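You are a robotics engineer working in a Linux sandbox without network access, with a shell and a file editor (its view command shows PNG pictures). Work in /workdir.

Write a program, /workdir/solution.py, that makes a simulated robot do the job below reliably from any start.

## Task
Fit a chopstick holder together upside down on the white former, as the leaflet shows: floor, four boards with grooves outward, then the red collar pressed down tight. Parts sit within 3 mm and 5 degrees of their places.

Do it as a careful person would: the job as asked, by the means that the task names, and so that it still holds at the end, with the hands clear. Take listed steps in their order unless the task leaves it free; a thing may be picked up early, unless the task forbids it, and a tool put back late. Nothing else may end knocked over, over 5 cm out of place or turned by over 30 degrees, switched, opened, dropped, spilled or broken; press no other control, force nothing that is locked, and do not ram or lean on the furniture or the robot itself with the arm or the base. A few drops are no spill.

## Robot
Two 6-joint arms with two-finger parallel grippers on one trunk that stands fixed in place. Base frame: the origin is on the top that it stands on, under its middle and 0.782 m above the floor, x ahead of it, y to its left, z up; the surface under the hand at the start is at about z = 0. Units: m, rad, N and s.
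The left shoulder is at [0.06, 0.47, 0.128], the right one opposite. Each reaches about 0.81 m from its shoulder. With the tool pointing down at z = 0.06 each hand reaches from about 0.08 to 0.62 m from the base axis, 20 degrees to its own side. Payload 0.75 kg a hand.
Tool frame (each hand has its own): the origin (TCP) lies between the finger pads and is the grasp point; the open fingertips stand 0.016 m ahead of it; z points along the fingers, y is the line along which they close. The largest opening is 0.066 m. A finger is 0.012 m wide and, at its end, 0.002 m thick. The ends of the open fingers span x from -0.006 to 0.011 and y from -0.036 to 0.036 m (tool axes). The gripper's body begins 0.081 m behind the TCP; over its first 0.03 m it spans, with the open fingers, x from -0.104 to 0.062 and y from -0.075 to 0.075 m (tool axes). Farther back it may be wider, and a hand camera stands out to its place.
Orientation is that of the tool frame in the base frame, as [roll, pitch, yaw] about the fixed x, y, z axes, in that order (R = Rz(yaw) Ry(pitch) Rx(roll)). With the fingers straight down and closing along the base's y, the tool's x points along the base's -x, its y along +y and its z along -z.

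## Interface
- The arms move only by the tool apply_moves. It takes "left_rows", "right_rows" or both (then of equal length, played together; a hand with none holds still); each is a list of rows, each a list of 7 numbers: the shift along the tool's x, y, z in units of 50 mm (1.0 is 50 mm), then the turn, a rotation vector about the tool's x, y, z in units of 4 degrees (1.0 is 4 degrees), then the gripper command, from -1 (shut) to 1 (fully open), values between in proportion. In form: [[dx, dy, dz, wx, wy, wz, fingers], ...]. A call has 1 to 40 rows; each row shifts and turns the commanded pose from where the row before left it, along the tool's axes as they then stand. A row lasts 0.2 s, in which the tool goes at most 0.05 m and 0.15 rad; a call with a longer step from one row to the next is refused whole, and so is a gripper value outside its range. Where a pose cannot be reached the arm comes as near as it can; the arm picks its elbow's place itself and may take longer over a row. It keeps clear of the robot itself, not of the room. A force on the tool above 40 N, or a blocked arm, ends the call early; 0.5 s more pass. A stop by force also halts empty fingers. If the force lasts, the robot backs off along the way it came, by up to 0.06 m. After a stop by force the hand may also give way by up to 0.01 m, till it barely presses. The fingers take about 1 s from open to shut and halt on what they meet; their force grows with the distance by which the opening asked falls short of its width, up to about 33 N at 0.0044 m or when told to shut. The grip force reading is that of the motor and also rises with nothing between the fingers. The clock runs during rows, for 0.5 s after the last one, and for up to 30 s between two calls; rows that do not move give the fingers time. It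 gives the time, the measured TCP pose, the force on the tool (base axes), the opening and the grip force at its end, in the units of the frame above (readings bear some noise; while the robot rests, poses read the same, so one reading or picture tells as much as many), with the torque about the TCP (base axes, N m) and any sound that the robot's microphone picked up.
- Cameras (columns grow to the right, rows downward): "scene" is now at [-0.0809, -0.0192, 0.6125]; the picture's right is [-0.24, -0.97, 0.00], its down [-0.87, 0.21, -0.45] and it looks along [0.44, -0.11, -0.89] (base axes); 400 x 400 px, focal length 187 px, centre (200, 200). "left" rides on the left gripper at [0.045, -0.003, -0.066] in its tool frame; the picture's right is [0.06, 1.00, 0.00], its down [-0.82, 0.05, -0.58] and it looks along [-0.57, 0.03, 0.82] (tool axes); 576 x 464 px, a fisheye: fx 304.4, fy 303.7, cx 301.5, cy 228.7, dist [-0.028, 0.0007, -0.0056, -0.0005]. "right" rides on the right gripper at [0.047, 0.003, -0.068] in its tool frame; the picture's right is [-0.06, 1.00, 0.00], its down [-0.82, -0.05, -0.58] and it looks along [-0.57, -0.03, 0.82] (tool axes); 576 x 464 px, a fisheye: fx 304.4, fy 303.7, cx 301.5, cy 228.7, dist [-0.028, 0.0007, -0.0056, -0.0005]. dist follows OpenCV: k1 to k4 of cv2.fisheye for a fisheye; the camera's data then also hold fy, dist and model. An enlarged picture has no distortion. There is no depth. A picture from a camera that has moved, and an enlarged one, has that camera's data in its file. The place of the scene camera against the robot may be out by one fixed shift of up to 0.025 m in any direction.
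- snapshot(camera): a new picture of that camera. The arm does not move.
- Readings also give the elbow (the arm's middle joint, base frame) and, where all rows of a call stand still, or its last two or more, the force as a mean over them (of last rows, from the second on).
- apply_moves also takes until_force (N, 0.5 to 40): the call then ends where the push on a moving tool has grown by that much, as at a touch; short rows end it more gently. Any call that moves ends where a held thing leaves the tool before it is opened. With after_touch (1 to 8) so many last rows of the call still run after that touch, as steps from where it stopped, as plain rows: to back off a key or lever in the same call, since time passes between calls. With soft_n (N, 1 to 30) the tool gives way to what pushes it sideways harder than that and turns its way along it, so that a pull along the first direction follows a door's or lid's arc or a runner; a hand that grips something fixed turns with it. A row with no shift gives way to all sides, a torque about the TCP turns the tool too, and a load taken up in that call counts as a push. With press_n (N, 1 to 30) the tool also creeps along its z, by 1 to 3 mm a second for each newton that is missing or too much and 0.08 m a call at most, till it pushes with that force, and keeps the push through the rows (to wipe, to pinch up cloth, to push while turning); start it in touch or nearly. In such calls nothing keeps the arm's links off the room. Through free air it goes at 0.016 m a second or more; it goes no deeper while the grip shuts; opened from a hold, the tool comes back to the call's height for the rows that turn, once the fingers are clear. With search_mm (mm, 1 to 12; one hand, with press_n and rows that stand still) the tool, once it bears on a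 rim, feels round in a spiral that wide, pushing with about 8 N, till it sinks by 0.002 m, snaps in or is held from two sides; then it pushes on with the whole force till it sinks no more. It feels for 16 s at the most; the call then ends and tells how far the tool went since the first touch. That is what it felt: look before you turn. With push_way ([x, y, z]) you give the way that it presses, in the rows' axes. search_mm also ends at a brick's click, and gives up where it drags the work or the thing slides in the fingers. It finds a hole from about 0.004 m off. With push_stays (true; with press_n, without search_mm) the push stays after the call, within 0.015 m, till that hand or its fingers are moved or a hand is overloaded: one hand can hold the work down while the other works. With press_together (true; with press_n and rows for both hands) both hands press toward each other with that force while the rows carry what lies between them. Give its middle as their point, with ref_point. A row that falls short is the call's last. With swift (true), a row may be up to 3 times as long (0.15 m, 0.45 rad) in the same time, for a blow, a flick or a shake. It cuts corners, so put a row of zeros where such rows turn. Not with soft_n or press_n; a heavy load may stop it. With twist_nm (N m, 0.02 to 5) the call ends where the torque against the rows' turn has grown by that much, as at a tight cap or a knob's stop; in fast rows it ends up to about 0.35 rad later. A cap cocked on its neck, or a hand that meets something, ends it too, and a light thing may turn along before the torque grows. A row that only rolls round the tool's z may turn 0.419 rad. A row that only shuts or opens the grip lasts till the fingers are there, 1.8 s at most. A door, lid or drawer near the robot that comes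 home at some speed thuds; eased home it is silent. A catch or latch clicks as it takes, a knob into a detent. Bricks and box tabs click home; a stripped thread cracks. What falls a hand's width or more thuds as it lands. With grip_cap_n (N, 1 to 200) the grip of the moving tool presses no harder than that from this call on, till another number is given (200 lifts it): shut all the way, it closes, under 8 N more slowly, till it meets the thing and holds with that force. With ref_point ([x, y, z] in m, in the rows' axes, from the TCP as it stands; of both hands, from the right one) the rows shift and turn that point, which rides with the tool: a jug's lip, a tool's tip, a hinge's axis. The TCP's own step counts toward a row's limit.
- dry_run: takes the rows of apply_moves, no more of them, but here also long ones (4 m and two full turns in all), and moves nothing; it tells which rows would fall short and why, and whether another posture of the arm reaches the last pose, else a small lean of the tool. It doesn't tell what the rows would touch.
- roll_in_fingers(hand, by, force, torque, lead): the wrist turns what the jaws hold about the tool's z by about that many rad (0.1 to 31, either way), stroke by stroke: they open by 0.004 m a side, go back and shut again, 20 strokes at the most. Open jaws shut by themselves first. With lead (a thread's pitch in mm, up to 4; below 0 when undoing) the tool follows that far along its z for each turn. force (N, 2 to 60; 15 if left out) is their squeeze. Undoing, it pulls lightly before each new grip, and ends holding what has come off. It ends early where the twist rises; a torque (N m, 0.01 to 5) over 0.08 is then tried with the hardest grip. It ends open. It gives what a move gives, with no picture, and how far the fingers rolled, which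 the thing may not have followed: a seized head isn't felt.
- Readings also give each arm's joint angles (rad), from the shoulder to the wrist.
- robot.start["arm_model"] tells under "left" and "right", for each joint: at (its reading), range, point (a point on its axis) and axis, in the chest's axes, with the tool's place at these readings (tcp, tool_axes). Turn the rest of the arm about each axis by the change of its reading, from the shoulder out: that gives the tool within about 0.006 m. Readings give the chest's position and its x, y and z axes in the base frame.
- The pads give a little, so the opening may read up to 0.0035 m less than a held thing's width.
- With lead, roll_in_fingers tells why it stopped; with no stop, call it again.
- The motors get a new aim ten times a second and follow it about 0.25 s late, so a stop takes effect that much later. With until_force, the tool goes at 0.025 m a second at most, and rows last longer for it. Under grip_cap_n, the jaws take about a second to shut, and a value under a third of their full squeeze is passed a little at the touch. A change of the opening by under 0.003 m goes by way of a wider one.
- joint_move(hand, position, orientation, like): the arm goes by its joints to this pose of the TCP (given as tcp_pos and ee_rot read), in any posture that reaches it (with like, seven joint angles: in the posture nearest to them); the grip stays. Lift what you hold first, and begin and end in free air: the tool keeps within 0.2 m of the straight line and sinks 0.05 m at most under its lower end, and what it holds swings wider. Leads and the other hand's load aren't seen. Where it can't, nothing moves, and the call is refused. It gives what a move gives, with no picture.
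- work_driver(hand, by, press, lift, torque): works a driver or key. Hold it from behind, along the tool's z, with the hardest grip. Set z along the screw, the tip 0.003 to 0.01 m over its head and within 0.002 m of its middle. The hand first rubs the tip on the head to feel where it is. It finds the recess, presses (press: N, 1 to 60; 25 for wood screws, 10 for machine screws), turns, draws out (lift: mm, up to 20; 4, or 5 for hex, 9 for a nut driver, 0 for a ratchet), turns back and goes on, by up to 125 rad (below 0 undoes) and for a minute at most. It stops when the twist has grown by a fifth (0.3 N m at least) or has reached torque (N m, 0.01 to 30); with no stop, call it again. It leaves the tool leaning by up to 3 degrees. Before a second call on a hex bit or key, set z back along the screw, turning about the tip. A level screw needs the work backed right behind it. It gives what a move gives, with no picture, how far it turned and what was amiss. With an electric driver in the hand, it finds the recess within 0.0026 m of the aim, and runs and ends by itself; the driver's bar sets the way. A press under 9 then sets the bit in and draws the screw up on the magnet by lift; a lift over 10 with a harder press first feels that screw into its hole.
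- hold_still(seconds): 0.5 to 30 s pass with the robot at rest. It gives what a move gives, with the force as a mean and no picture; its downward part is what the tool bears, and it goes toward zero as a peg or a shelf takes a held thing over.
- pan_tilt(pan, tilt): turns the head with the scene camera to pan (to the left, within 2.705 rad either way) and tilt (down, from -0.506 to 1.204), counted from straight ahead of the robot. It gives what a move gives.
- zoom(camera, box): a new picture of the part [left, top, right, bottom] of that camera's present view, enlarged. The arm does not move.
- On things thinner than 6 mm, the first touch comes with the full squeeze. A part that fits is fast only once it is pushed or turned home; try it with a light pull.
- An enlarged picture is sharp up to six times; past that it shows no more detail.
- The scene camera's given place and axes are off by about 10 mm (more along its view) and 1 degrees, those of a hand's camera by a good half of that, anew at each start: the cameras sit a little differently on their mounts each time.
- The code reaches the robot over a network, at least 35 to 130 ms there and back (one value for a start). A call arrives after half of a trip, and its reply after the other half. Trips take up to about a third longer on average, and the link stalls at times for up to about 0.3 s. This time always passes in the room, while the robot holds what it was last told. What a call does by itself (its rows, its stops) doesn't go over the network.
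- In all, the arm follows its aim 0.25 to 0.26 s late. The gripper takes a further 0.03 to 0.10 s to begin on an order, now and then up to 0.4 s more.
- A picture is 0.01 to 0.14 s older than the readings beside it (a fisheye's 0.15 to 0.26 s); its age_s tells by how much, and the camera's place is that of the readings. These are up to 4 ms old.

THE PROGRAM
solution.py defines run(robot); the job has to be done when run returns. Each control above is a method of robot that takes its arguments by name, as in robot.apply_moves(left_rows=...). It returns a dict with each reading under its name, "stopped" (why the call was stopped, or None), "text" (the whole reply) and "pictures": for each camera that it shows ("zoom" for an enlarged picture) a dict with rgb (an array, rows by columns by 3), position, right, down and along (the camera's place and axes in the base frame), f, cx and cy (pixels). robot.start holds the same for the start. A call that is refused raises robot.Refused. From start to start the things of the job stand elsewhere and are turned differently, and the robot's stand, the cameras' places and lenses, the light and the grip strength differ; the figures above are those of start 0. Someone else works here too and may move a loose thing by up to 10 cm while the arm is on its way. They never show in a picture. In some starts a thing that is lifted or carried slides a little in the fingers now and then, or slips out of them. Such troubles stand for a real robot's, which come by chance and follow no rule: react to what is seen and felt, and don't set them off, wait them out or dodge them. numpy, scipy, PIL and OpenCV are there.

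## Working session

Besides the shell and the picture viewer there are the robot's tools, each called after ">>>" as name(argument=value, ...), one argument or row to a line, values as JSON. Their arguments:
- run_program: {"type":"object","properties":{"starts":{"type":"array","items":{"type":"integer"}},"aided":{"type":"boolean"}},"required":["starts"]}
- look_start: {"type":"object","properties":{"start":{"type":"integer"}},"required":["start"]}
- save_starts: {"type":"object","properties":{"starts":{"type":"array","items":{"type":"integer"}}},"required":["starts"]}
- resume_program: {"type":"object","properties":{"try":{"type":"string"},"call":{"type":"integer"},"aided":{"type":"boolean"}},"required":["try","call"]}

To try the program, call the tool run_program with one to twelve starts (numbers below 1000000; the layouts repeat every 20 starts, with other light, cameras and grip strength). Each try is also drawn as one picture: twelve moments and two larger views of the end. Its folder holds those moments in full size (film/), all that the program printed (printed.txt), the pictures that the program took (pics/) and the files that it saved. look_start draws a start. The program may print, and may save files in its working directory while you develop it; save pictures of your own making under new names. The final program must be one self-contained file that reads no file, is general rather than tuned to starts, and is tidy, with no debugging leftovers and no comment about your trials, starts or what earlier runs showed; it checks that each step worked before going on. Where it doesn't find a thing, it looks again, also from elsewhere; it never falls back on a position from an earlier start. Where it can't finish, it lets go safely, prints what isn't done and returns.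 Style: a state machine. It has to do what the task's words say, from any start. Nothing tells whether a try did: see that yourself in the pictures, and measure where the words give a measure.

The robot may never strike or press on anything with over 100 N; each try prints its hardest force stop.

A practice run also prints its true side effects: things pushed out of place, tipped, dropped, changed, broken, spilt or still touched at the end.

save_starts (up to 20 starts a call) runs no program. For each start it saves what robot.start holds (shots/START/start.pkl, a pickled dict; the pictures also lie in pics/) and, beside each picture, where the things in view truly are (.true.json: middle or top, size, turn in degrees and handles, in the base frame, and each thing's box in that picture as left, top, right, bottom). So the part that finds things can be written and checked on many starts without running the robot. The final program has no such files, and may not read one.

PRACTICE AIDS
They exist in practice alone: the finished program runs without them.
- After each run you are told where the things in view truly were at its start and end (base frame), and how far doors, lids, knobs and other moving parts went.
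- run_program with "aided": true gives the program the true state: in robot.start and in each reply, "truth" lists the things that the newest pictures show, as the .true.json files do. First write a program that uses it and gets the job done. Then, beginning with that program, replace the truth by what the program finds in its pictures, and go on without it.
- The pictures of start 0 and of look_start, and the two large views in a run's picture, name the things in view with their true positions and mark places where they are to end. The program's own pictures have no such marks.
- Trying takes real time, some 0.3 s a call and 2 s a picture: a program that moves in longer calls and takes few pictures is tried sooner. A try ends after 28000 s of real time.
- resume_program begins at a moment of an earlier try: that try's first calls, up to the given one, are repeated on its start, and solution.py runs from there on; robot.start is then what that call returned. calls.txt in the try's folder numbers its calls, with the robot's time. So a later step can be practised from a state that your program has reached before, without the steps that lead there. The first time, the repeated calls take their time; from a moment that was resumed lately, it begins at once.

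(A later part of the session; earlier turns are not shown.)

```bash
cd /workdir && sed -n 1060,1480p solution.py
```

```text
# ---------------------------------------------------------------- the job

PARKED = {"left": shift(0.27, 0.40, 0.27) @ DOWN, "right": shift(0.30, -0.50, 0.27) @ DOWN}
BENCH_SPOTS = [(0.29, y, 0.03) for y in (0.13, -0.13, -0.37)]  # the head's pictures of these cover the bench
SEARCH_SPOTS = [np.array([x, y]) for y in (-0.07, -0.25, -0.42, 0.1, 0.26) for x in (0.42, 0.24)]
CALIBRATION_VIEWS = {  # distance from the former; yaw, lean and side lean of the tool in degrees
    "right": [(0.13, 0, 0, 0), (0.11, 90, 10, 0), (0.11, 180, 0, 0), (0.13, 0, 30, 0), (0.13, 0, 0, 35),
              (0.11, -90, 0, 0)],
    "left": [(0.20, -70, 45, 0), (0.23, -90, 55, 0), (0.22, 0, 10, -50), (0.25, 135, -62, 0)]}
HAND_OVER_STAGES = [shift(x, y, z) @ turn("z", yaw * DEG) @ turn("y", lean * DEG)
                    for z, lean in ((0.055, 0), (0.1, 0), (0.15, 0), (0.13, -30))
                    for yaw in (140, 165, 115, 90) for x, y in ((0.21, 0), (0.21, -0.04), (0.25, 0))]
VIEWING_WAYS = [UP] + [(turn("z", k * 60 * DEG) @ turn("y", 28 * DEG))[:3, 2] for k in range(6)]
REVIEW_EYES = [(0, 0, 0.268), (-0.02, -0.03, 0.26)]
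MOST_TROUBLES = 20
MOST_STATES = 200
PRESS_FORCES = (9, 12, 16, 22, 28)  # the most, in N, for each press on the collar


class State(Enum):
    CALIBRATE = auto()
    SURVEY = auto()
    PICK = auto()
    PUSH_FREE = auto()
    HAND_OVER = auto()
    PLACE_FLOOR = auto()
    PLACE_BOARD = auto()
    PLACE_COLLAR = auto()
    REVIEW = auto()
    LEAN_BOARD = auto()
    GAUGE_COLLAR = auto()
    PRESS_COLLAR = auto()
    RECOVER = auto()
    FINISH = auto()


class Job:
    """Each state is the method of its name, which returns the next state or raises Trouble."""

    def __init__(self, robot):
        self.rig = Rig(robot)
        self.left, self.right = self.arms = [self.rig.arms[hand] for hand in HANDS]
        self.faults = (Trouble, robot.Refused)
        self.steps = leaflet_steps()
        self.floor, *self.boards, self.collar = self.steps
        self.former = self.former_seen = None
        self.calibrated = set()
        self.loose, self.stands, self.failed, self.doubted = [], [], [], []
        self.first_views = self.last_views = None
        self.dropped, self.lost_at = False, SEARCH_SPOTS[0]
        self.retries = 0

    def run(self):
        state, troubles = State.CALIBRATE, 0
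        for _ in range(MOST_STATES):
            if state is State.FINISH or troubles > MOST_TROUBLES:
                break
            try:
                state = getattr(self, state.name.lower())()
            except self.faults as trouble:
                print(f"Trouble in {state.name}: {trouble}")
                state, troubles = State.RECOVER, troubles + getattr(trouble, "weight", 1)
        self.finish()

    # ------------------------------------------------------------ what is known

    @property
    def step(self):
        """The first place on the former that is still empty."""
        return next((step for step in self.steps if step.seen is None), None)

    def other(self, arm):
        return self.left if arm is self.right else self.right

    def found(self, kind):
        return [part for part in self.loose if part.kind is kind]

    def assembly(self, former=None, but=None):
        """The former and the parts on it, as (shape, pose)."""
        former = self.former if former is None else former
        return [(FORMER, former)] + [(step.kind.shape, former @ step.seen) for step in self.steps
                                     if step.seen is not None and step is not but]

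    def obstacles(self, but=None):
        loose = [(part.kind.shape, part.pose) for part in self.loose if part is not but]
        return self.assembly() + self.stands + loose

    # ------------------------------------------------------------ looking

    def park(self, *arms):
        for arm in arms:
            if arm.off(PARKED[arm.name], HAND.points) > 0.03:
                arm.travel(PARKED[arm.name])

    def hand_view(self, arm, points, margin=0.1):
        return self.rig.mask_fingers(self.rig.look(arm.name, points, margin))

    def view_from(self, arm, eye, points):
        """A picture of the points from this place, between the open fingers; None if out of reach."""
        way = (eye - points.mean(0)) / norm(eye - points.mean(0))
        camera = shift(*eye) @ turn("y", np.arctan2(way[0], way[2])) @ turn("x", -np.arcsin(way[1]))
        tool = turn("y", 20 * DEG) @ DOWN @ shift(*-self.rig.calibration.mount(arm.name)[:3, 3])
        yaw = 0 if self.former is None else yaw_of(self.former)
        goals = [camera @ turn("z", yaw + k * np.pi / 2) @ tool for k in range(4)]
        goals = [goal for goal in goals if arm.reaches(goal) and apart(arm.raised(goal), goal) < 5 * MM
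                 and HAND.gap(goal, self.rig.body) > 55 * MM]
        if not goals:
            return None
        self.park(self.other(arm))
        arm.fingers = WIDEST
        arm.travel(min(goals, key=lambda goal: abs(arm.joints_for(goal) - arm.joints)[5]))
        return self.hand_view(arm, points, 0.03)

    def close_view(self, spot, way):
        """A picture of a place on the bench from this direction, by the nearer hand that can take it."""
        eye = spot + way * (0.265 - spot[2]) / way[2]
        views = (self.view_from(arm, eye, spot + square(115, 0)) for arm in self.arms[::1 if spot[1] > 0 else -1])
        return next(filter(None, views), None)

    def views_from_above(self):
        """The hands' pictures of the whole bench, one by one, beginning where a part was last seen."""
        spots = sorted(SEARCH_SPOTS + [self.lost_at], key=lambda spot: norm(spot - self.lost_at))
        return filter(None, (self.close_view(np.r_[spot, 0.02], UP) for spot in spots))

    def find_former(self):
        """Look for the former with the head, then with the hands."""
        self.park(*self.arms)
        by_head = (self.rig.look("scene", BENCH_SPOTS[k], 0.31) for k in (1, 2, 0))
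        for view in chain(by_head, self.views_from_above()):
            for T in view.scan(FORMER, np.eye(4), np.arange(-45, 45, 10) * DEG):
                parts = self.assembly(T)[1:]
                fit = view.find(FORMER, T, spread(6, [1, 1, 6]), parts)
                if fit.support > 0.75:
                    close = self.rig.look("scene", apply(fit.pose, FORMER.points), 0.04)
                    finer = close.find(FORMER, fit.pose, spread(4 if view.camera == "scene" else 15, 1.5), parts)
                    fit = finer if finer.support > 0.65 else fit
                    if self.former is None or apart(fit.pose, self.former) > 4 * MM:
                        self.former = shift(*fit.pose[:2, 3]) @ turn("z", yaw_of(fit.pose))
                    return fit
        raise Trouble("the former is not to be seen")

    def looks_like(self, kind, fit):
        """Whether the colours inside the outline suit this kind of part."""
        if kind is COLLAR_KIND:
            red, green, _ = np.median(fit.view.colours(apply(fit.pose, square(39, 18))), axis=0)
            return red > 1.55 * green
        if kind is FLOOR_KIND:
            face = fit.view.colours(apply(fit.pose, np.r_[circle(9, 5), circle(17, 5)])).mean(1)
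            hole = fit.view.colours(apply(fit.pose, circle(2, 5))).mean(1)
            tone = np.median(face)
            return np.mean(np.abs(face - tone) < 0.15 * tone) > 0.8 and np.abs(hole - tone).max() > 0.2 * tone
        red, green, blue = fit.view.colours(apply(fit.pose, block([0], (-15, 0, 15), (48, 66, 84, 100)))).T
        return np.mean((red > 1.55 * blue) & (green > 1.15 * blue)) > 0.6

    @staticmethod
    def right_way_round(kind, fit, others):
        """The fitted pose with its z up or, for a board, the grooves on the side where the picture has them."""
        T, half_turn = fit.pose, turn("z", np.pi)
        if not kind.is_board:
            return T if T[2, 2] > 0 else T @ shift(z=2 * kind.shape.middle[2]) @ turn("x", np.pi)
        toward, away = T, T @ half_turn
        if apply(inv(T), fit.view.pose[:3, 3])[0] < 0:
            toward, away = fit.view.find(kind.shape, away, spread(3, 2), others).pose, T
        return toward if fit.view.shows_lines(kind.shape, toward, others) else away

    def is_taken(self, shape, T):
        """Whether something known is in the way of a part with this pose."""
        middle = apply(T, shape.middle)
        return any(norm(apply(P, other.middle) - middle) < (8 if COLLAR in (shape, other) else 20) * MM
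                   for other, P in self.obstacles() if other not in (FORMER, RACK, PEDESTAL))

    def is_scenery(self, shape, T):
        """Whether something was dropped, but the head sees this place as it was at first."""
        points = apply(T, shape.middle + 0.8 * (shape.points[::5] - shape.middle))
        unchanged = np.zeros(len(points), bool)
        for first, last in zip(self.first_views, self.last_views):
            change = np.abs(np.log(first.colours(points) / last.colours(points))).max(1)
            unchanged |= first.free(first.project(points)) & (change < 0.08)
        for other, P in self.obstacles():
            unchanged &= ~other.hides(apply(inv(P), points), (inv(P) @ self.last_views[0].pose)[:3, 3])
        return self.dropped and unchanged.mean() > 0.8

    def note(self, kind, fit):
        """Keep a fit as a loose part if it is good and no other kind of board suits the picture better."""
        rival = {NARROW: WIDE, WIDE: NARROW}.get(kind.shape)
        if fit.support < 0.72 or self.is_taken(kind.shape, fit.pose) or not self.looks_like(kind, fit):
            return False
        if rival and fit.view.find(rival, fit.pose, spread(5, 3), self.obstacles()).support > fit.support:
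            return False
        T = self.right_way_round(kind, fit, self.obstacles())
        odd = tilt_of(T) > 8 * DEG or abs(T[2, 3] - kind.rest[2, 3]) > 10 * MM
        self.loose.append(Loose(kind, T, odd))
        if not odd and apart(T, self.former) > 0.08:
            self.stands = [(stand, P) for stand, P in self.stands if apart(P, T) > 0.02] + kind.stands_at(T)
        return True

    def search_trays(self, kind, view):
        """Note the parts of this kind that the head's picture shows resting in the usual way."""
        shape = kind.shape
        sigma = spread([5, 5, 2], [4, 4, 7] if kind is COLLAR_KIND else [1, 1, 7])
        yaws = np.arange(0, 360 / kind.symmetry, 9 if kind is COLLAR_KIND else 15) * DEG
        guesses = view.scan(shape, kind.rest, yaws, 10)
        if kind.is_board:
            guesses += [T @ turn("z", np.pi) for T in guesses]
        guesses += [T for stand, T in self.stands if stand in kind.stands]
        fits = [view.find(shape, T, sigma, kind.stands_at(T)) for T in guesses if not self.is_taken(shape, T)]
        for fit in sorted(fits, key=lambda fit: -fit.support):
            if (fit.support > 0.62 and not self.is_taken(shape, fit.pose) and self.looks_like(kind, fit)
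                    and not any(apart(fit.pose, T) < 0.02 for T in self.doubted)):
                close = self.rig.look("scene", apply(fit.pose, shape.points), 0.03)
                fit = close.find(shape, fit.pose, spread(2, 2), self.obstacles() + kind.stands_at(fit.pose))
                if fit.support > 0.76 or kind is COLLAR_KIND:
                    self.note(kind, fit)

    def likely_fits(self, kind, views):
        """Where these pictures may show such a part, in any posture, likeliest first."""
        shape, rated = kind.shape, []
        guesses = [(worth, T, view) for view in views for worth, T in view.sweep(shape)]
        for worth, T, view in sorted(guesses, key=lambda guess: -guess[0])[:50]:
            fit = view.find(shape, T, spread(6, 9), self.obstacles())
            if (fit.shown > 0.3 and fit.support > 0.6 and self.looks_like(kind, fit)
                    and not self.is_taken(shape, fit.pose) and not self.is_scenery(shape, fit.pose)):
                rated.append((worth * fit.support ** 2, fit))
        return [fit for _, fit in sorted(rated, key=lambda entry: -entry[0])]

    def confirm(self, kind, fits):
        """Note the part if a second picture, from another side, agrees with the first on one of these fits."""
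        shape, first, others = kind.shape, fits[0].view, self.obstacles()
        spot, face = apply(fits[0].pose, shape.middle), fits[0].pose[:3, shape.thin_axis]
        toward_first = (first.pose[:3, 3] - spot) / norm(first.pose[:3, 3] - spot)
        ways = sorted((way for way in VIEWING_WAYS if way @ toward_first < np.cos(17 * DEG)),
                      key=lambda way: -abs(way @ face))
        for view in islice(filter(None, (self.close_view(spot, way) for way in ways)), 2):
            seconds = [view.find(shape, fit.pose, spread(9, 8), others) for fit in fits[:8]]
            for fit in sorted(seconds, key=lambda fit: -fit.support):
                again = first.find(shape, fit.pose, spread(2.5, 1), others)
                rests = (-6 * MM < apply(fit.pose, shape.points)[:, 2].min() < 30 * MM
                         or abs(shape.gap(fit.pose, self.assembly())) < 4 * MM)
                agree = again.support > max(0.6, 1.54 - fit.support) and min(fit.shown, again.shown) > 0.25
                if rests and agree and self.note(kind, fit):
                    return True
        return False

    def search_bench(self, kind):
        """Look for a part in any posture: where the head sees new edges, then from above all over."""
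        for view, first in zip(self.last_views, self.first_views):
            if self.dropped:
                view.ignore_edges_of(first)
        for views in chain([self.last_views], ([view] for view in self.views_from_above())):
            fits = self.likely_fits(kind, views)
            for _ in views:
                middles = [apply(fit.pose, kind.shape.middle) for fit in fits]
                near = [fit for fit, middle in zip(fits, middles) if norm(middle - middles[0]) < 0.05]
                if near and self.confirm(kind, near):
                    return
                fits = [fit for fit in fits if fit not in near]

    def sight(self, arm, shape, T, sigma, others):
        fit = self.hand_view(arm, apply(T, shape.points)).find(shape, T, sigma, others)
        if fit.support < 0.62:
            raise Trouble("the part is not where it was")
        return fit

    def measure_load(self, arm, view=None):
        """See how the part sits in the fingers now."""
        load = arm.load
        view = view or self.hand_view(arm, apply(arm.load_pose, load.shape.points))
        tool, pinch = self.rig.tool_in(view), apply(inv(load.in_hand), FINGERTIP)
        fits = [view.find(load.shape, tool @ load.in_hand, sigma, self.assembly(), pinch)
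                for sigma in (spread(1, 1.5), spread([4, 1, 4], [3, 7, 3]))]
        fit = fits[1] if fits[1].support > fits[0].support + 0.03 else fits[0]
        if fit.support < 0.7:
            fit = best([fit] + [view.find(load.shape, shift(z=-slide * MM) @ tool @ load.in_hand,
                                          spread([6, 1.5, 6], [5, 12, 5]), self.assembly(), pinch)
                                for slide in (0, 12, 24, 36)])
        if fit.support < 0.55:
            raise Trouble("the part is not where it was in the fingers")
        load.in_hand = inv(tool) @ fit.pose

    def locate(self, arm):
        """The former as this hand sees it now; the load is measured in the same picture."""
        points = np.r_[apply(arm.load_pose, arm.load.shape.points),
                       apply(self.former, np.r_[square(47, 22), square(25, 114)])]
        view = self.hand_view(arm, points, 0.05)
        self.measure_load(arm, view)
        fit = view.find(FORMER, self.former, spread(1.5, [0.3, 0.3, 0.6]),
                        self.assembly()[1:] + [(arm.load.shape, arm.load_pose)])
        if not fit.information.any():
            return self.former_seen
        if fit.support < 0.5:
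            raise Trouble("the former is not where it was")
        self.former_seen = fit.pose
        return fit.pose

    # ------------------------------------------------------------ gripping and setting down

    def has_room(self, arm, opening, tools, others, gap):
        """Whether the hand reaches these poses and keeps clear of the bench and the others there."""
        return (arm.reaches(*tools) and apply(tools[0], np.concatenate(HAND.pieces[2:]))[:, 2].min() > 0.02
                and all(hand_shape(opening).gap(tool, others + self.rig.body) > gap for tool in tools))

    def stage_for(self, kind, held, hold, others):
        """A pose of the board in which both hands have room to come to these grips, or None."""
        giver, taker = self.rig.arms[held.hand], self.rig.arms[hold.hand]
        for stage in HAND_OVER_STAGES:
            T = stage @ turn("z", np.pi * (hold if hold.hand == "left" else held).behind)
            giving, taking = T @ held.tool, T @ hold.tool
            coming = shift(z=0.04) @ taking if hold.can_place else taking @ shift(z=-0.11)
            if (giver.reaches(giving) and self.has_room(taker, hold.opening, [taking, coming], others, 5 * MM)
                    and self.has_room(giver, held.opening, [giving, shift(z=0.04) @ giving], others, 5 * MM)
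                    and kind.shape.gap(T, others) > 15 * MM):
                return T
        return None

    def exchange(self, kind, held, others, passes=3):
        """The first of the fewest hand-overs that end in a grip for placing, as (pose, hold), or None."""
        for more, hold in product(range(passes), holds_beside(kind, held)):
            if self.exchange(kind, hold, others, more) if more else hold.can_place:
                stage = self.stage_for(kind, held, hold, others)
                if stage is not None:
                    return stage, hold
        return None

    def ways_to_take(self, part, gap):
        """The grips that an arm can get on the part with this gap to everything else, best first."""
        kind, others = part.kind, self.obstacles(part)
        poses = [part.pose @ turn("z", 2 * np.pi * k / kind.symmetry) for k in range(kind.symmetry)]
        poses.sort(key=lambda T: abs(wrap(yaw_of(T) + 110 * DEG)))
        lowest = apply(part.pose, np.concatenate(kind.shape.pieces))[:, 2].min()
        for hold, T in ((hold, T) for hold in kind.holds for T in poses):
            tool = T @ hold.tool
            if part.odd and apply(tool, finger_shape(0).pieces[0])[:, 2].min() < lowest - 2 * MM:
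                continue
            if (tool[2, 2] < -0.35 and abs(tool[2, 1]) < 0.6
                    and self.has_room(self.rig.arms[hold.hand], hold.opening,
                                      [shift(z=z) @ tool for z in (0, 0.015, 0.03, 0.05)], others, gap)
                    and (hold.can_place or self.exchange(kind, hold, others))):
                yield hold, T

    def ways_to_push(self, part):
        """Pushes along the part's own axes as (merit, arm, first and last pose); tipping it is best."""
        shape, others = part.kind.shape, self.obstacles(part)
        points, middle = apply(part.pose, shape.points), apply(part.pose, shape.middle)
        height = max(points[:, 2].min() + 2 * MM, middle[2] + 0.15 * np.ptp(points[:, 2]) - 2 * MM)
        for axis, side, arm in product(range(3), (1, -1), self.arms):
            way = side * part.pose[:3, axis] * (1, 1, 0)
            if norm(way) < 0.6:
                continue
            way /= norm(way)
            back = ((points[points[:, 2] > height - 3 * MM] - middle) @ way).min() - 15 * MM
            merit = (min(shape.gap(shift(*way * 0.035) @ part.pose, others), 0.03)
                     + 0.04 * (axis == shape.thin_axis))
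            for yaw in np.arctan2(way[1], way[0]) + np.arange(4) * np.pi / 2:
                tools = [shift(*middle[:2] + way[:2] * s, height) @ turn("z", yaw) @ fingers_at((0, 0, 0), 0)
                         for s in (back, back + 0.04)]
                if self.has_room(arm, 0, tools, others, 1 * MM):
                    yield merit, arm, *tools

    @staticmethod
    def stand_off(part, hold):
        """The shift from the grip to where the fingertips are just clear of the part."""
        tool = part.pose @ hold.tool
        depth = apply(part.pose, part.kind.shape.points)[:, 2].max() - apply(tool, FINGERTIP)[2]
        if part.odd:
            return shift(*-tool[:3, 2] * (np.clip(depth, 0, 0.015) + 0.008))
        return shift(z=np.clip(depth, 0, 0.05) + 0.008)

    def way_out(self, arm, part, hold):
        """Where the hand comes from: above or, to get in under the other hand, along its own length."""
        return -(part.pose @ hold.tool)[:3, 2] if part.odd and self.other(arm).load else UP

    def hover(self, arm, part, hold, others):
        """Go near the grip and look at the part from there; false if it is the other way round."""
        near, way = self.stand_off(part, hold) @ part.pose @ hold.tool, self.way_out(arm, part, hold)
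        arm.fingers = hold.opening
        if way is UP:
            arm.travel(shift(*way * 0.037) @ near)
        else:
            arm.travel(shift(*way * 0.09) @ near)
            arm.move(shift(*way * 0.025) @ near, step=10 * MM)
        fit = self.sight(arm, part.kind.shape, part.pose, spread(7, 6 if part.odd else [2.5, 2.5, 4]), others)
        part.pose = self.right_way_round(part.kind, fit, others)
        return alike(part.pose, fit.pose)

    def take(self, arm, part, hold, others):
        """Come down on the part by sight and grip it."""
        shape, T = part.kind.shape, part.pose
        stand_off, way = self.stand_off(part, hold), self.way_out(arm, part, hold)
        for _ in range(3):
            goal = stand_off @ T @ hold.tool
            arm.move(shift(*way * max(0, (arm.pose - goal)[:3, 3] @ way)) @ goal, goal, step=12 * MM)
            arm.settle(goal)
            T = self.sight(arm, shape, T, spread(2, 1.5), others).pose
            if arm.off(stand_off @ T @ hold.tool, [FINGERTIP]) < 2 * MM:
                break
        for allowed in (3.5, 8 if part.odd else 3.5):
            arm.move(T @ hold.tool, step=6 * MM)
            arm.settle(T @ hold.tool, tries=4)
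            T = self.sight(arm, shape, T, spread(2, 1.5), others).pose
            if apart(arm.pose, T @ hold.tool) < allowed * MM:
                break
        else:
            raise Trouble("the fingers did not get round the part")
        in_hand = inv(arm.pose) @ T
        arm.grip(0)
        if not -4.5 * MM < arm.opening - hold.width < 2.5 * MM:
            arm.grip(min(arm.opening + 6 * MM, WIDEST))
            arm.move(stand_off @ T @ hold.tool, step=6 * MM)
            raise Trouble("the fingers did not shut on the part")
        arm.load = Load(shape, hold, in_hand, T)

    @staticmethod
    def let_go(arm):
        arm.grip(arm.load.hold.opening)
        arm.load = None
        arm.rise(0.03, 8 * MM)

    def withdraw(self, arm):
        """Open the hand and take it away from a board that the other one holds."""
```

```bash
cd /workdir && sed -n 1481,1891p solution.py
```

```text
        arm.load = None
        arm.grip(WIDEST)
        arm.move(arm.pose @ shift(z=-0.05), step=10 * MM)
        arm.move(shift(y=0.08 if arm is self.left else -0.08, z=0.04) @ arm.pose)
        self.park(arm)

    def transport(self, arm, T):
        """Carry an upright load straight to a pose where the way is free, else over the top."""
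        load, goal, others = arm.load, arm.holding(T), self.obstacles()
        way = arm.line(arm.pose, goal, 0.02)
        if tilt_of(arm.load_pose) < 20 * DEG and all(
                min(HAND.gap(P, others), load.shape.gap(P @ load.in_hand, others)) > 10 * MM for P in way):
            arm.take_aim()
            arm.move(*way)
        else:
            arm.travel(goal)

    def align(self, arm, place, points):
        """Bring the load to a place in the former's frame by sight; returns the former as last seen."""
        former = self.locate(arm)
        for allowed in (0.9, 1.1, 1.4, 1.8, 2.2):
            arm.bring(former @ place, points)
            former = self.locate(arm)
            if arm.off(arm.holding(former @ place), apply(arm.load.in_hand, points)) < allowed * MM:
                return former
        raise Trouble("the part would not line up with its place")

    def set_upright(self, arm, place):
        """Stand the board on the former's plate and let go once it is seen to be down and plumb."""
        miss = np.ones(6)
        for slack in (1, 1, 1.3, 1.6, 2):
            if miss[2] > 3 * MM:
                former = self.align(arm, place @ shift(0.5 * MM, 0, 0.014), BOARD_ENDS)
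            else:
                arm.bring(former @ place @ shift(z=0.004), BOARD_ENDS)
            arm.carry(former @ place @ shift(-0.3 * MM, 0, -1.5 * MM), step=2 * MM)
            former = self.locate(arm)
            miss = to_twist(inv(former @ place) @ arm.load_pose)
            if (np.abs(miss) < slack * spread([2, 1.2, 1.5], [1, 0.9, 2])).all():
                seen = inv(former) @ arm.load_pose
                self.let_go(arm)
                return seen
        raise Trouble("the board would not stand")

    def next_for_load(self, arm):
        if not arm.load.hold.can_place:
            return State.HAND_OVER
        return {FLOOR: State.PLACE_FLOOR, COLLAR: State.PLACE_COLLAR}.get(arm.load.shape, State.PLACE_BOARD)

    # ------------------------------------------------------------ the states

    def calibrate(self):
        rig, calibration = self.rig, self.rig.calibration
        fit = self.find_former()
        if not self.calibrated:
            calibration.set_former(self.former)
            rig.learn("former", fit)
        for arm in (arm for arm in (self.right, self.left) if arm not in self.calibrated):
            self.park(self.other(arm))
            count = 0
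            for distance, yaw, lean, side in CALIBRATION_VIEWS[arm.name]:
                goal = arm.raised(shift(*apply(self.former, (0, 0, 0.08))) @ turn("z", yaw * DEG)
                                  @ turn("x", side * DEG) @ turn("y", -lean * DEG) @ DOWN
                                  @ shift(0.04, 0, -distance))
                if not arm.reaches(goal):
                    continue
                arm.travel(goal)
                fingers = finger_shape(arm.opening)
                view = rig.look(arm.name, np.r_[apply(self.former, FORMER.points),
                                                apply(goal, fingers.points)], 0.12)
                if count < 2:
                    fit = view.find(fingers, rig.tool_in(view), spread(7, 1))
                    if fit.support > 0.75:
                        rig.learn("fingers", fit)
                rig.mask_fingers(view)
                guesses = view.scan(FORMER, np.eye(4), yaw_of(self.former) + np.arange(-12, 13, 6) * DEG, 2)
                fit = best(view.find(FORMER, T, spread(7, [3, 3, 4])) for T in guesses + [self.former])
                if fit.support > 0.75:
                    rig.learn("former", fit)
                    self.former, count = calibration.former, count + 1
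            if count < 2:
                raise Trouble(f"the {arm.name} hand's camera does not see the former")
            self.calibrated.add(arm)
        return State.SURVEY

    def survey(self):
        """Find the loose parts; if one that is needed next is missing, look for it from near by."""
        needed = [step.kind for step in self.steps if step.seen is None]
        self.park(*self.arms)
        self.last_views = [self.rig.look("scene", spot, 0.31) for spot in BENCH_SPOTS]
        self.first_views = self.first_views or self.last_views
        self.loose = []
        for kind, view in product(dict.fromkeys(needed), self.last_views):
            if len(self.found(kind)) < needed.count(kind):
                self.search_trays(kind, view)
        if len(self.found(needed[0])) < needed.count(needed[0]):
            self.search_bench(needed[0])
        if not self.found(needed[0]):
            self.doubted, self.dropped = [], False
            raise Trouble(f"the {self.step.name} is not to be seen", weight=5)
        return State.PICK

    def pick(self):
        parts = self.found(self.step.kind)
        if not parts:
            return State.SURVEY
        parts = [part for part in parts if part.odd] or parts
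        for gap in (-0.5 * MM, -4 * MM):
            ways = [(part, *way) for part in parts
                    for way in islice(self.ways_to_take(part, gap), 1 + 4 * len(self.failed))]
            if ways:
                break
        if not ways or parts[0].odd and len(self.failed) > 2:
            return State.PUSH_FREE

        def rank(way):
            part, hold, T = way
            tool, patience = T @ hold.tool, 1 if part.odd else 2
            same = sum(alike(tool, tried) for tried in self.failed)
            similar = sum(apart(tool, tried) < 0.03 and abs(tool[:3, 1] @ tried[:3, 1]) > 0.9
                          for tried in self.failed)
            return same // patience, similar // patience, part.kind.holds.index(hold), T[0, 3]

        part, hold, T = min(ways, key=rank)
        arm, others = self.rig.arms[hold.hand], self.obstacles(part)
        self.failed.append(T @ hold.tool)
        self.park(self.other(arm))
        part.pose, self.lost_at = T, T[:2, 3]
        self.doubted.append(T)
        as_expected = self.hover(arm, part, hold, others)
        self.doubted = []
        if not as_expected:
            return State.PICK
        self.take(arm, part, hold, others)
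        self.loose.remove(part)
        self.failed, self.retries = [], 0
        arm.rise(0.045, 8 * MM)
        self.measure_load(arm)
        return self.next_for_load(arm)

    def push_free(self):
        """Tip or slide a part that no hand can grip toward open space, with shut fingertips."""
        part = max(self.found(self.step.kind), key=lambda part: part.odd)
        push = max(self.ways_to_push(part), key=lambda push: push[0], default=None)
        if not push:
            raise Trouble(f"no hand can get at the {self.step.name}", weight=4)
        _, arm, begin, end = push
        self.failed = []
        self.park(self.other(arm))
        arm.grip(0.5 * MM)
        arm.travel(shift(z=0.025) @ begin)
        arm.settle(shift(z=0.025) @ begin)
        arm.move(begin, end, step=4 * MM)
        raise Trouble(f"the {self.step.name} could not be gripped and was pushed aside")

    def hand_over(self):
        """Pass a board that cannot be placed as it is held to the other hand."""
        giver, taker = self.arms if self.left.load else self.arms[::-1]
        kind = self.step.kind
        for _ in range(3):
            held = replace(giver.load.hold, tool=inv(giver.load.in_hand))
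            stage, hold = self.exchange(kind, held, self.obstacles()) or (None, None)
            if not hold and held.can_place:
                return State.PLACE_BOARD
            if not hold:
                self.put_down(giver)
                raise Trouble("there is no room to pass the board on")
            if alike(giver.load_pose, stage) and tilt_of(inv(stage) @ giver.load_pose) < 3 * DEG:
                break
            self.transport(giver, stage)
            self.measure_load(giver)
        part = Loose(kind, giver.load_pose, not hold.can_place)
        others = [(finger_shape(giver.opening), giver.pose)]
        if not self.hover(taker, part, hold, others):
            raise Trouble("the board's grooves are on its other side")
        self.take(taker, part, hold, others)
        self.withdraw(giver)
        self.measure_load(taker)
        if taker is self.left and self.retries:
            self.retries = 0
            return State.REVIEW
        return self.next_for_load(taker)

    def place_floor(self):
        arm, step = self.right, self.step
        arm.travel(arm.holding(self.former @ shift(z=0.03) @ step.seat))
        former = self.align(arm, shift(z=0.009) @ step.seat, [(0, 0, 0)])
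        fingertips = apply(inv(arm.load.in_hand), finger_shape(0).pieces[0])[:, 2].min()
        arm.carry(former @ shift(z=max(0, 0.5 * MM - fingertips)) @ step.seat, step=3 * MM)
        seen = inv(self.locate(arm)) @ arm.load_pose
        if norm(seen[:2, 3]) > 1.8 * MM:
            raise Trouble("the floor's hole is not over the pin")
        self.let_go(arm)
        step.seen = step.seat
        return State.REVIEW

    def place_board(self):
        """Carry the board round the former to its side and stand it in the slot."""
        arm, step = self.right, self.step
        held = inv(self.former) @ arm.load_pose
        begin, end = ((np.arctan2(T[1, 3], T[0, 3]) - np.pi / 4) % (2 * np.pi) + np.pi / 4
                      for T in (held, step.seat))
        begin = np.clip(begin, 80 * DEG, 380 * DEG)
        orbit = [self.former @ beside_former(azimuth, 0.095, 0.05) @ turn("y", -14 * DEG)
                 for azimuth in np.linspace(begin, end, int(abs(begin - end) / 0.22) + 2)]
        place = beside_former(end, 32.7 * MM) @ turn("y", -0.6 * DEG)
        entry = shift(*orbit[0][:3, 3]) @ turn("z", yaw_of(arm.load_pose))
        if norm(held[:2, 3]) > 0.08:
            self.transport(arm, entry)
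        arm.carry(entry, *orbit)
        self.measure_load(arm)
        arm.carry(self.former @ place @ shift(0.012, 0, 0.024), step=10 * MM)
        step.seen = self.set_upright(arm, place)
        for board in self.boards:
            board.pushes = 0
        return State.REVIEW

    def place_collar(self):
        """Slide the collar down over the boards; its dipped side first draws in any that stand off."""
        arm, step = self.right, self.collar
        x, y = sum(board.seat[:2, 0] * board.stands_off for board in self.boards)

        def at(offset, z, dip):
            return (shift(x * offset * MM, y * offset * MM, z * MM)
                    @ from_twist(np.array([0, 0, 0, -y, x, 0]) * dip * DEG) @ pose(step.seat[:3, :3]))

        arm.travel(arm.holding(self.former @ at(0, 158, 0)))
        former = self.align(arm, at(6, 148, 9), [(0, 0, 0)])
        arm.bring(former @ at(6, 135, 9), [(0, 0, 0)])
        arm.carry(former @ at(-1.5, 135, 9), former @ at(-1.5, 128, 4), step=2 * MM)
        for place in (at(-1, 122, 0), at(0, 110, 0), at(0, 85, 0), at(0, 68, 0)):
            arm.carry(former @ place, step=3 * MM)
            former = self.locate(arm)
            seen = inv(former) @ arm.load_pose
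            if seen[2, 3] > place[2, 3] + 5 * MM or tilt_of(seen) > 5 * DEG:
                self.put_down(arm)
                raise Trouble("the collar caught on a board")
        arm.carry(former @ shift(z=2 * MM) @ step.seat, step=2 * MM)
        self.let_go(arm)
        step.seen = step.seat
        return State.REVIEW

    def review(self):
        """Look down on the former and see where each part is; that decides what comes next."""
        unseen = [step for step in self.steps if step.seen is not None or step is self.step and self.dropped]
        if self.floor in unseen and self.boards[0] in unseen:
            unseen.remove(self.floor)
        for eye in REVIEW_EYES:
            view = self.view_from(self.right, apply(self.former, eye), apply(self.former, square(58, 130)))
            fit = view and view.find(FORMER, self.former, spread([1.2, 1.2, 0.5], [0.2, 0.2, 0.6]),
                                     self.assembly()[1:])
            if not fit or fit.support < 0.45:
                raise Trouble("the former is not where it was")
            self.former_seen = fit.pose if apart(fit.pose, self.former) < 4 * MM else self.former
            unseen = [step for step in unseen if not self.sees_in_place(view, step)]
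            if not unseen:
                break
        for step in (step for step in unseen if step.seen is not None):
            step.seen, step.pushes, self.lost_at = None, 0, self.former[:2, 3]
        self.dropped = bool(unseen)
        if self.collar.seen is None and self.board_to_lean():
            return State.LEAN_BOARD
        if self.left.load:
            return State.HAND_OVER
        return State.SURVEY if self.dropped else State.PICK if self.step else State.GAUGE_COLLAR

    def sees_in_place(self, view, step):
        """Note the part's pose if the picture shows it in its place, or so that a push gets it there."""
        shape, seat = step.kind.shape, self.former_seen @ step.seat
        others = self.assembly(self.former_seen, but=step)
        if step.kind.is_board:
            fit = best(view.find(shape, seat @ turn("y", lean * DEG), spread([0.4, 1.5, 1], [0.5, 2, 0.7]),
                                 others, (0, 0, 0)) for lean in (0, 3, 9, 15, 21))
        elif step is self.collar:
            fit = best(view.find(shape, shift(z=z * MM) @ seat, spread([0.7, 0.7, 4], 2), others) for z in (0, 10))
        else:
            fit = view.find(shape, seat, spread([0.8, 0.8, 1.5], 3), others)
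        miss = to_twist(inv(seat) @ fit.pose)
        limits = spread([3, 3, 20], 8) if step is self.collar else spread(3, [4, 25 if step.kind.is_board else 4, 4])
        red, _, blue = np.median(view.colours(apply(fit.pose, step.kind.top)), axis=0)
        if fit.support < 0.62 or red < 1.4 * blue or (np.abs(miss) > limits).any():
            return False
        step.seen = step.seat @ from_twist(miss)
        return True

    def board_to_lean(self):
        """A board that stands off, wide ones first; one that keeps standing upright is left to the collar."""
        for board, opposite in zip(self.boards[::-1], (self.boards[k] for k in (2, 3, 0, 1))):
            if board.stands_off and board.pushes < (8 if board.miss[4] > 4.5 * DEG or opposite.stands_off else 3):
                return board
        return None

    def lean_board(self):
        """Push the board against the former with shut fingertips, and leave it slowly."""
        arm, board = self.right, self.board_to_lean()
        board.pushes += 1

        def at(lean):
            edge = apply(self.former_seen @ board.seat @ turn("y", lean), (BOARD_THICKNESS / 2, 0, 0.109))
            return shift(*edge) @ turn("z", yaw_of(self.former @ board.seat)) @ fingers_at((10.2, 0, -8), 0)

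        lean = board.miss[4]
        arm.grip(0.5 * MM)
        arm.travel(at(lean + 5 * DEG))
        arm.settle(at(lean + 5 * DEG), within=1 * MM)
        arm.move(*map(at, np.linspace(lean + 2 * DEG, -0.8 * DEG, 4)), step=1 * MM, rest=2)
        arm.move(at(1.3 * DEG), step=0.25 * MM)
        arm.move(at(5 * DEG), step=0.7 * MM)
        arm.move(shift(z=0.04) @ at(8 * DEG))
        return State.REVIEW

    def gauge_collar(self):
        """Measure the collar's height from the side; it is pressed till it is tight."""
        arm, collar, seen = self.right, self.collar, []
        for azimuth in (250, 270, 290):
            goal = self.former @ turn("z", azimuth * DEG) @ fingers_at((130, 0, 155), 35)
            if not arm.reaches(goal):
                continue
            arm.travel(goal)
            view = self.hand_view(arm, apply(self.former, FORMER.points), 0.03)
            former = view.find(FORMER, self.former, spread(2, [0.4, 0.4, 0.6]), self.assembly()[1:])
            fit = view.find(COLLAR, former.pose @ collar.seat, spread([0.01, 0.01, 4], 1.5),
                            self.assembly(former.pose, but=collar))
            if min(former.support, fit.support) > 0.6:
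                seen.append(to_twist(inv(former.pose @ collar.seat) @ fit.pose))
        if not seen:
            raise Trouble("the collar is not to be seen from the side")
        collar.seen = collar.seat @ from_twist(np.median(seen, axis=0))
        tight = collar.miss[2] < (0.5 if collar.pushes else 0) * MM
        return State.FINISH if tight or collar.pushes == len(PRESS_FORCES) else State.PRESS_COLLAR

    def press_collar(self):
        """Straddle the boards and press on both sides of the collar, while the head watches it sink."""
        arm, collar = self.right, self.collar
        seat, most_force = self.former @ collar.seat, PRESS_FORCES[collar.pushes]
        touch = (self.former @ shift(z=collar.seen[2, 3] + COLLAR_HEIGHT)
                 @ turn("z", (270, 180)[collar.pushes % 2] * DEG) @ fingers_at((0, 0, 0), 0))
        others = self.assembly(but=collar) + [(HAND, shift(z=z) @ touch) for z in (0, 0.02)]
        stroke = max(np.clip(collar.miss[2] - 0.1 * MM, 0.3 * MM, 0.7 * MM), collar.miss[2] - 1 * MM)
        collar.pushes += 1

        def height():
            view = self.rig.look("scene", apply(seat, COLLAR.points), 0.02)
            return apply(view.find(COLLAR, seat, spread([0.01, 0.01, 4], 1.5), others).pose, COLLAR.middle)[2]

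        arm.travel(shift(z=0.06) @ touch)
        arm.settle(shift(z=0.06) @ touch)
        arm.move(shift(z=0.016) @ touch, step=6 * MM, rest=8)
        idle, tight = arm.reading("ft_force")[2], height() - stroke
        arm.move(shift(z=0.006) @ touch, step=3 * MM)
        for _ in range(50):
            arm.send([shift(z=-0.8 * MM) @ arm.aim], rest=4)
            if height() < tight or arm.reading("ft_force")[2] - idle > most_force:
                break
        arm.move(shift(z=0.07) @ touch, step=6 * MM)
        return State.REVIEW

    def recover(self):
        """Find out what the hands still hold, get them into free air, and go on from there."""
        for arm in self.arms:
            if arm.load and arm.opening < arm.load.hold.width - 8 * MM:
                self.lost_at = apply(arm.load_pose, arm.load.shape.middle)[:2]
                arm.load, self.dropped = None, True
        self.retries += 1
        for arm, other in (self.arms, self.arms[::-1]):
            if other.load and apart(arm.pose, other.pose) < 0.12:
                self.withdraw(arm)
        for arm in sorted(self.arms, key=lambda arm: -arm.pose[2, 3]):
            if not arm.load:
                self.park(arm)
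                arm.grip(WIDEST)
        if len(self.calibrated) < 2:
            return State.CALIBRATE
        for arm in (arm for arm in self.arms if arm.load):
            if self.retries > (4 if self.step.kind.is_board else 2):
                self.put_down(arm)
                break
            arm.rise(0.03, 5 * MM)
            self.measure_load(arm)
            return State.HAND_OVER if self.step.kind.is_board and self.retries > 1 else self.next_for_load(arm)
        with suppress(Trouble):
            self.find_former()
        self.loose = []
        return State.REVIEW

    def put_down(self, arm):
        """Put the load back where it was taken; a board that was passed over goes on the ledge."""
        load = arm.load
        self.retries = 0
        place = load.origin
        if arm is self.right and load.shape in (NARROW, WIDE) and tilt_of(place) < 30 * DEG:
            place = self.former @ beside_former(-np.pi / 2, 57 * MM)
        arm.travel(arm.holding(shift(z=0.03) @ place))
        arm.bring(shift(z=0.022) @ place, [(0, 0, 0)])
        arm.carry(place, step=4 * MM)
        self.let_go(arm)

    def finish(self):
        for arm in (self.right, self.left):
            for action in (self.put_down, self.let_go, self.park, self.park):
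                try:
                    if arm.load or action == self.park:
                        action(arm)
                except self.faults as trouble:
                    print(f"Trouble while clearing the {arm.name} hand: {trouble}")
        undone = [step.name for step in self.steps if not step.seated]
        print(f"Not in place: {', '.join(undone)}." if undone else "The holder is fitted together.")


def run(robot):
    Job(robot).run()
```

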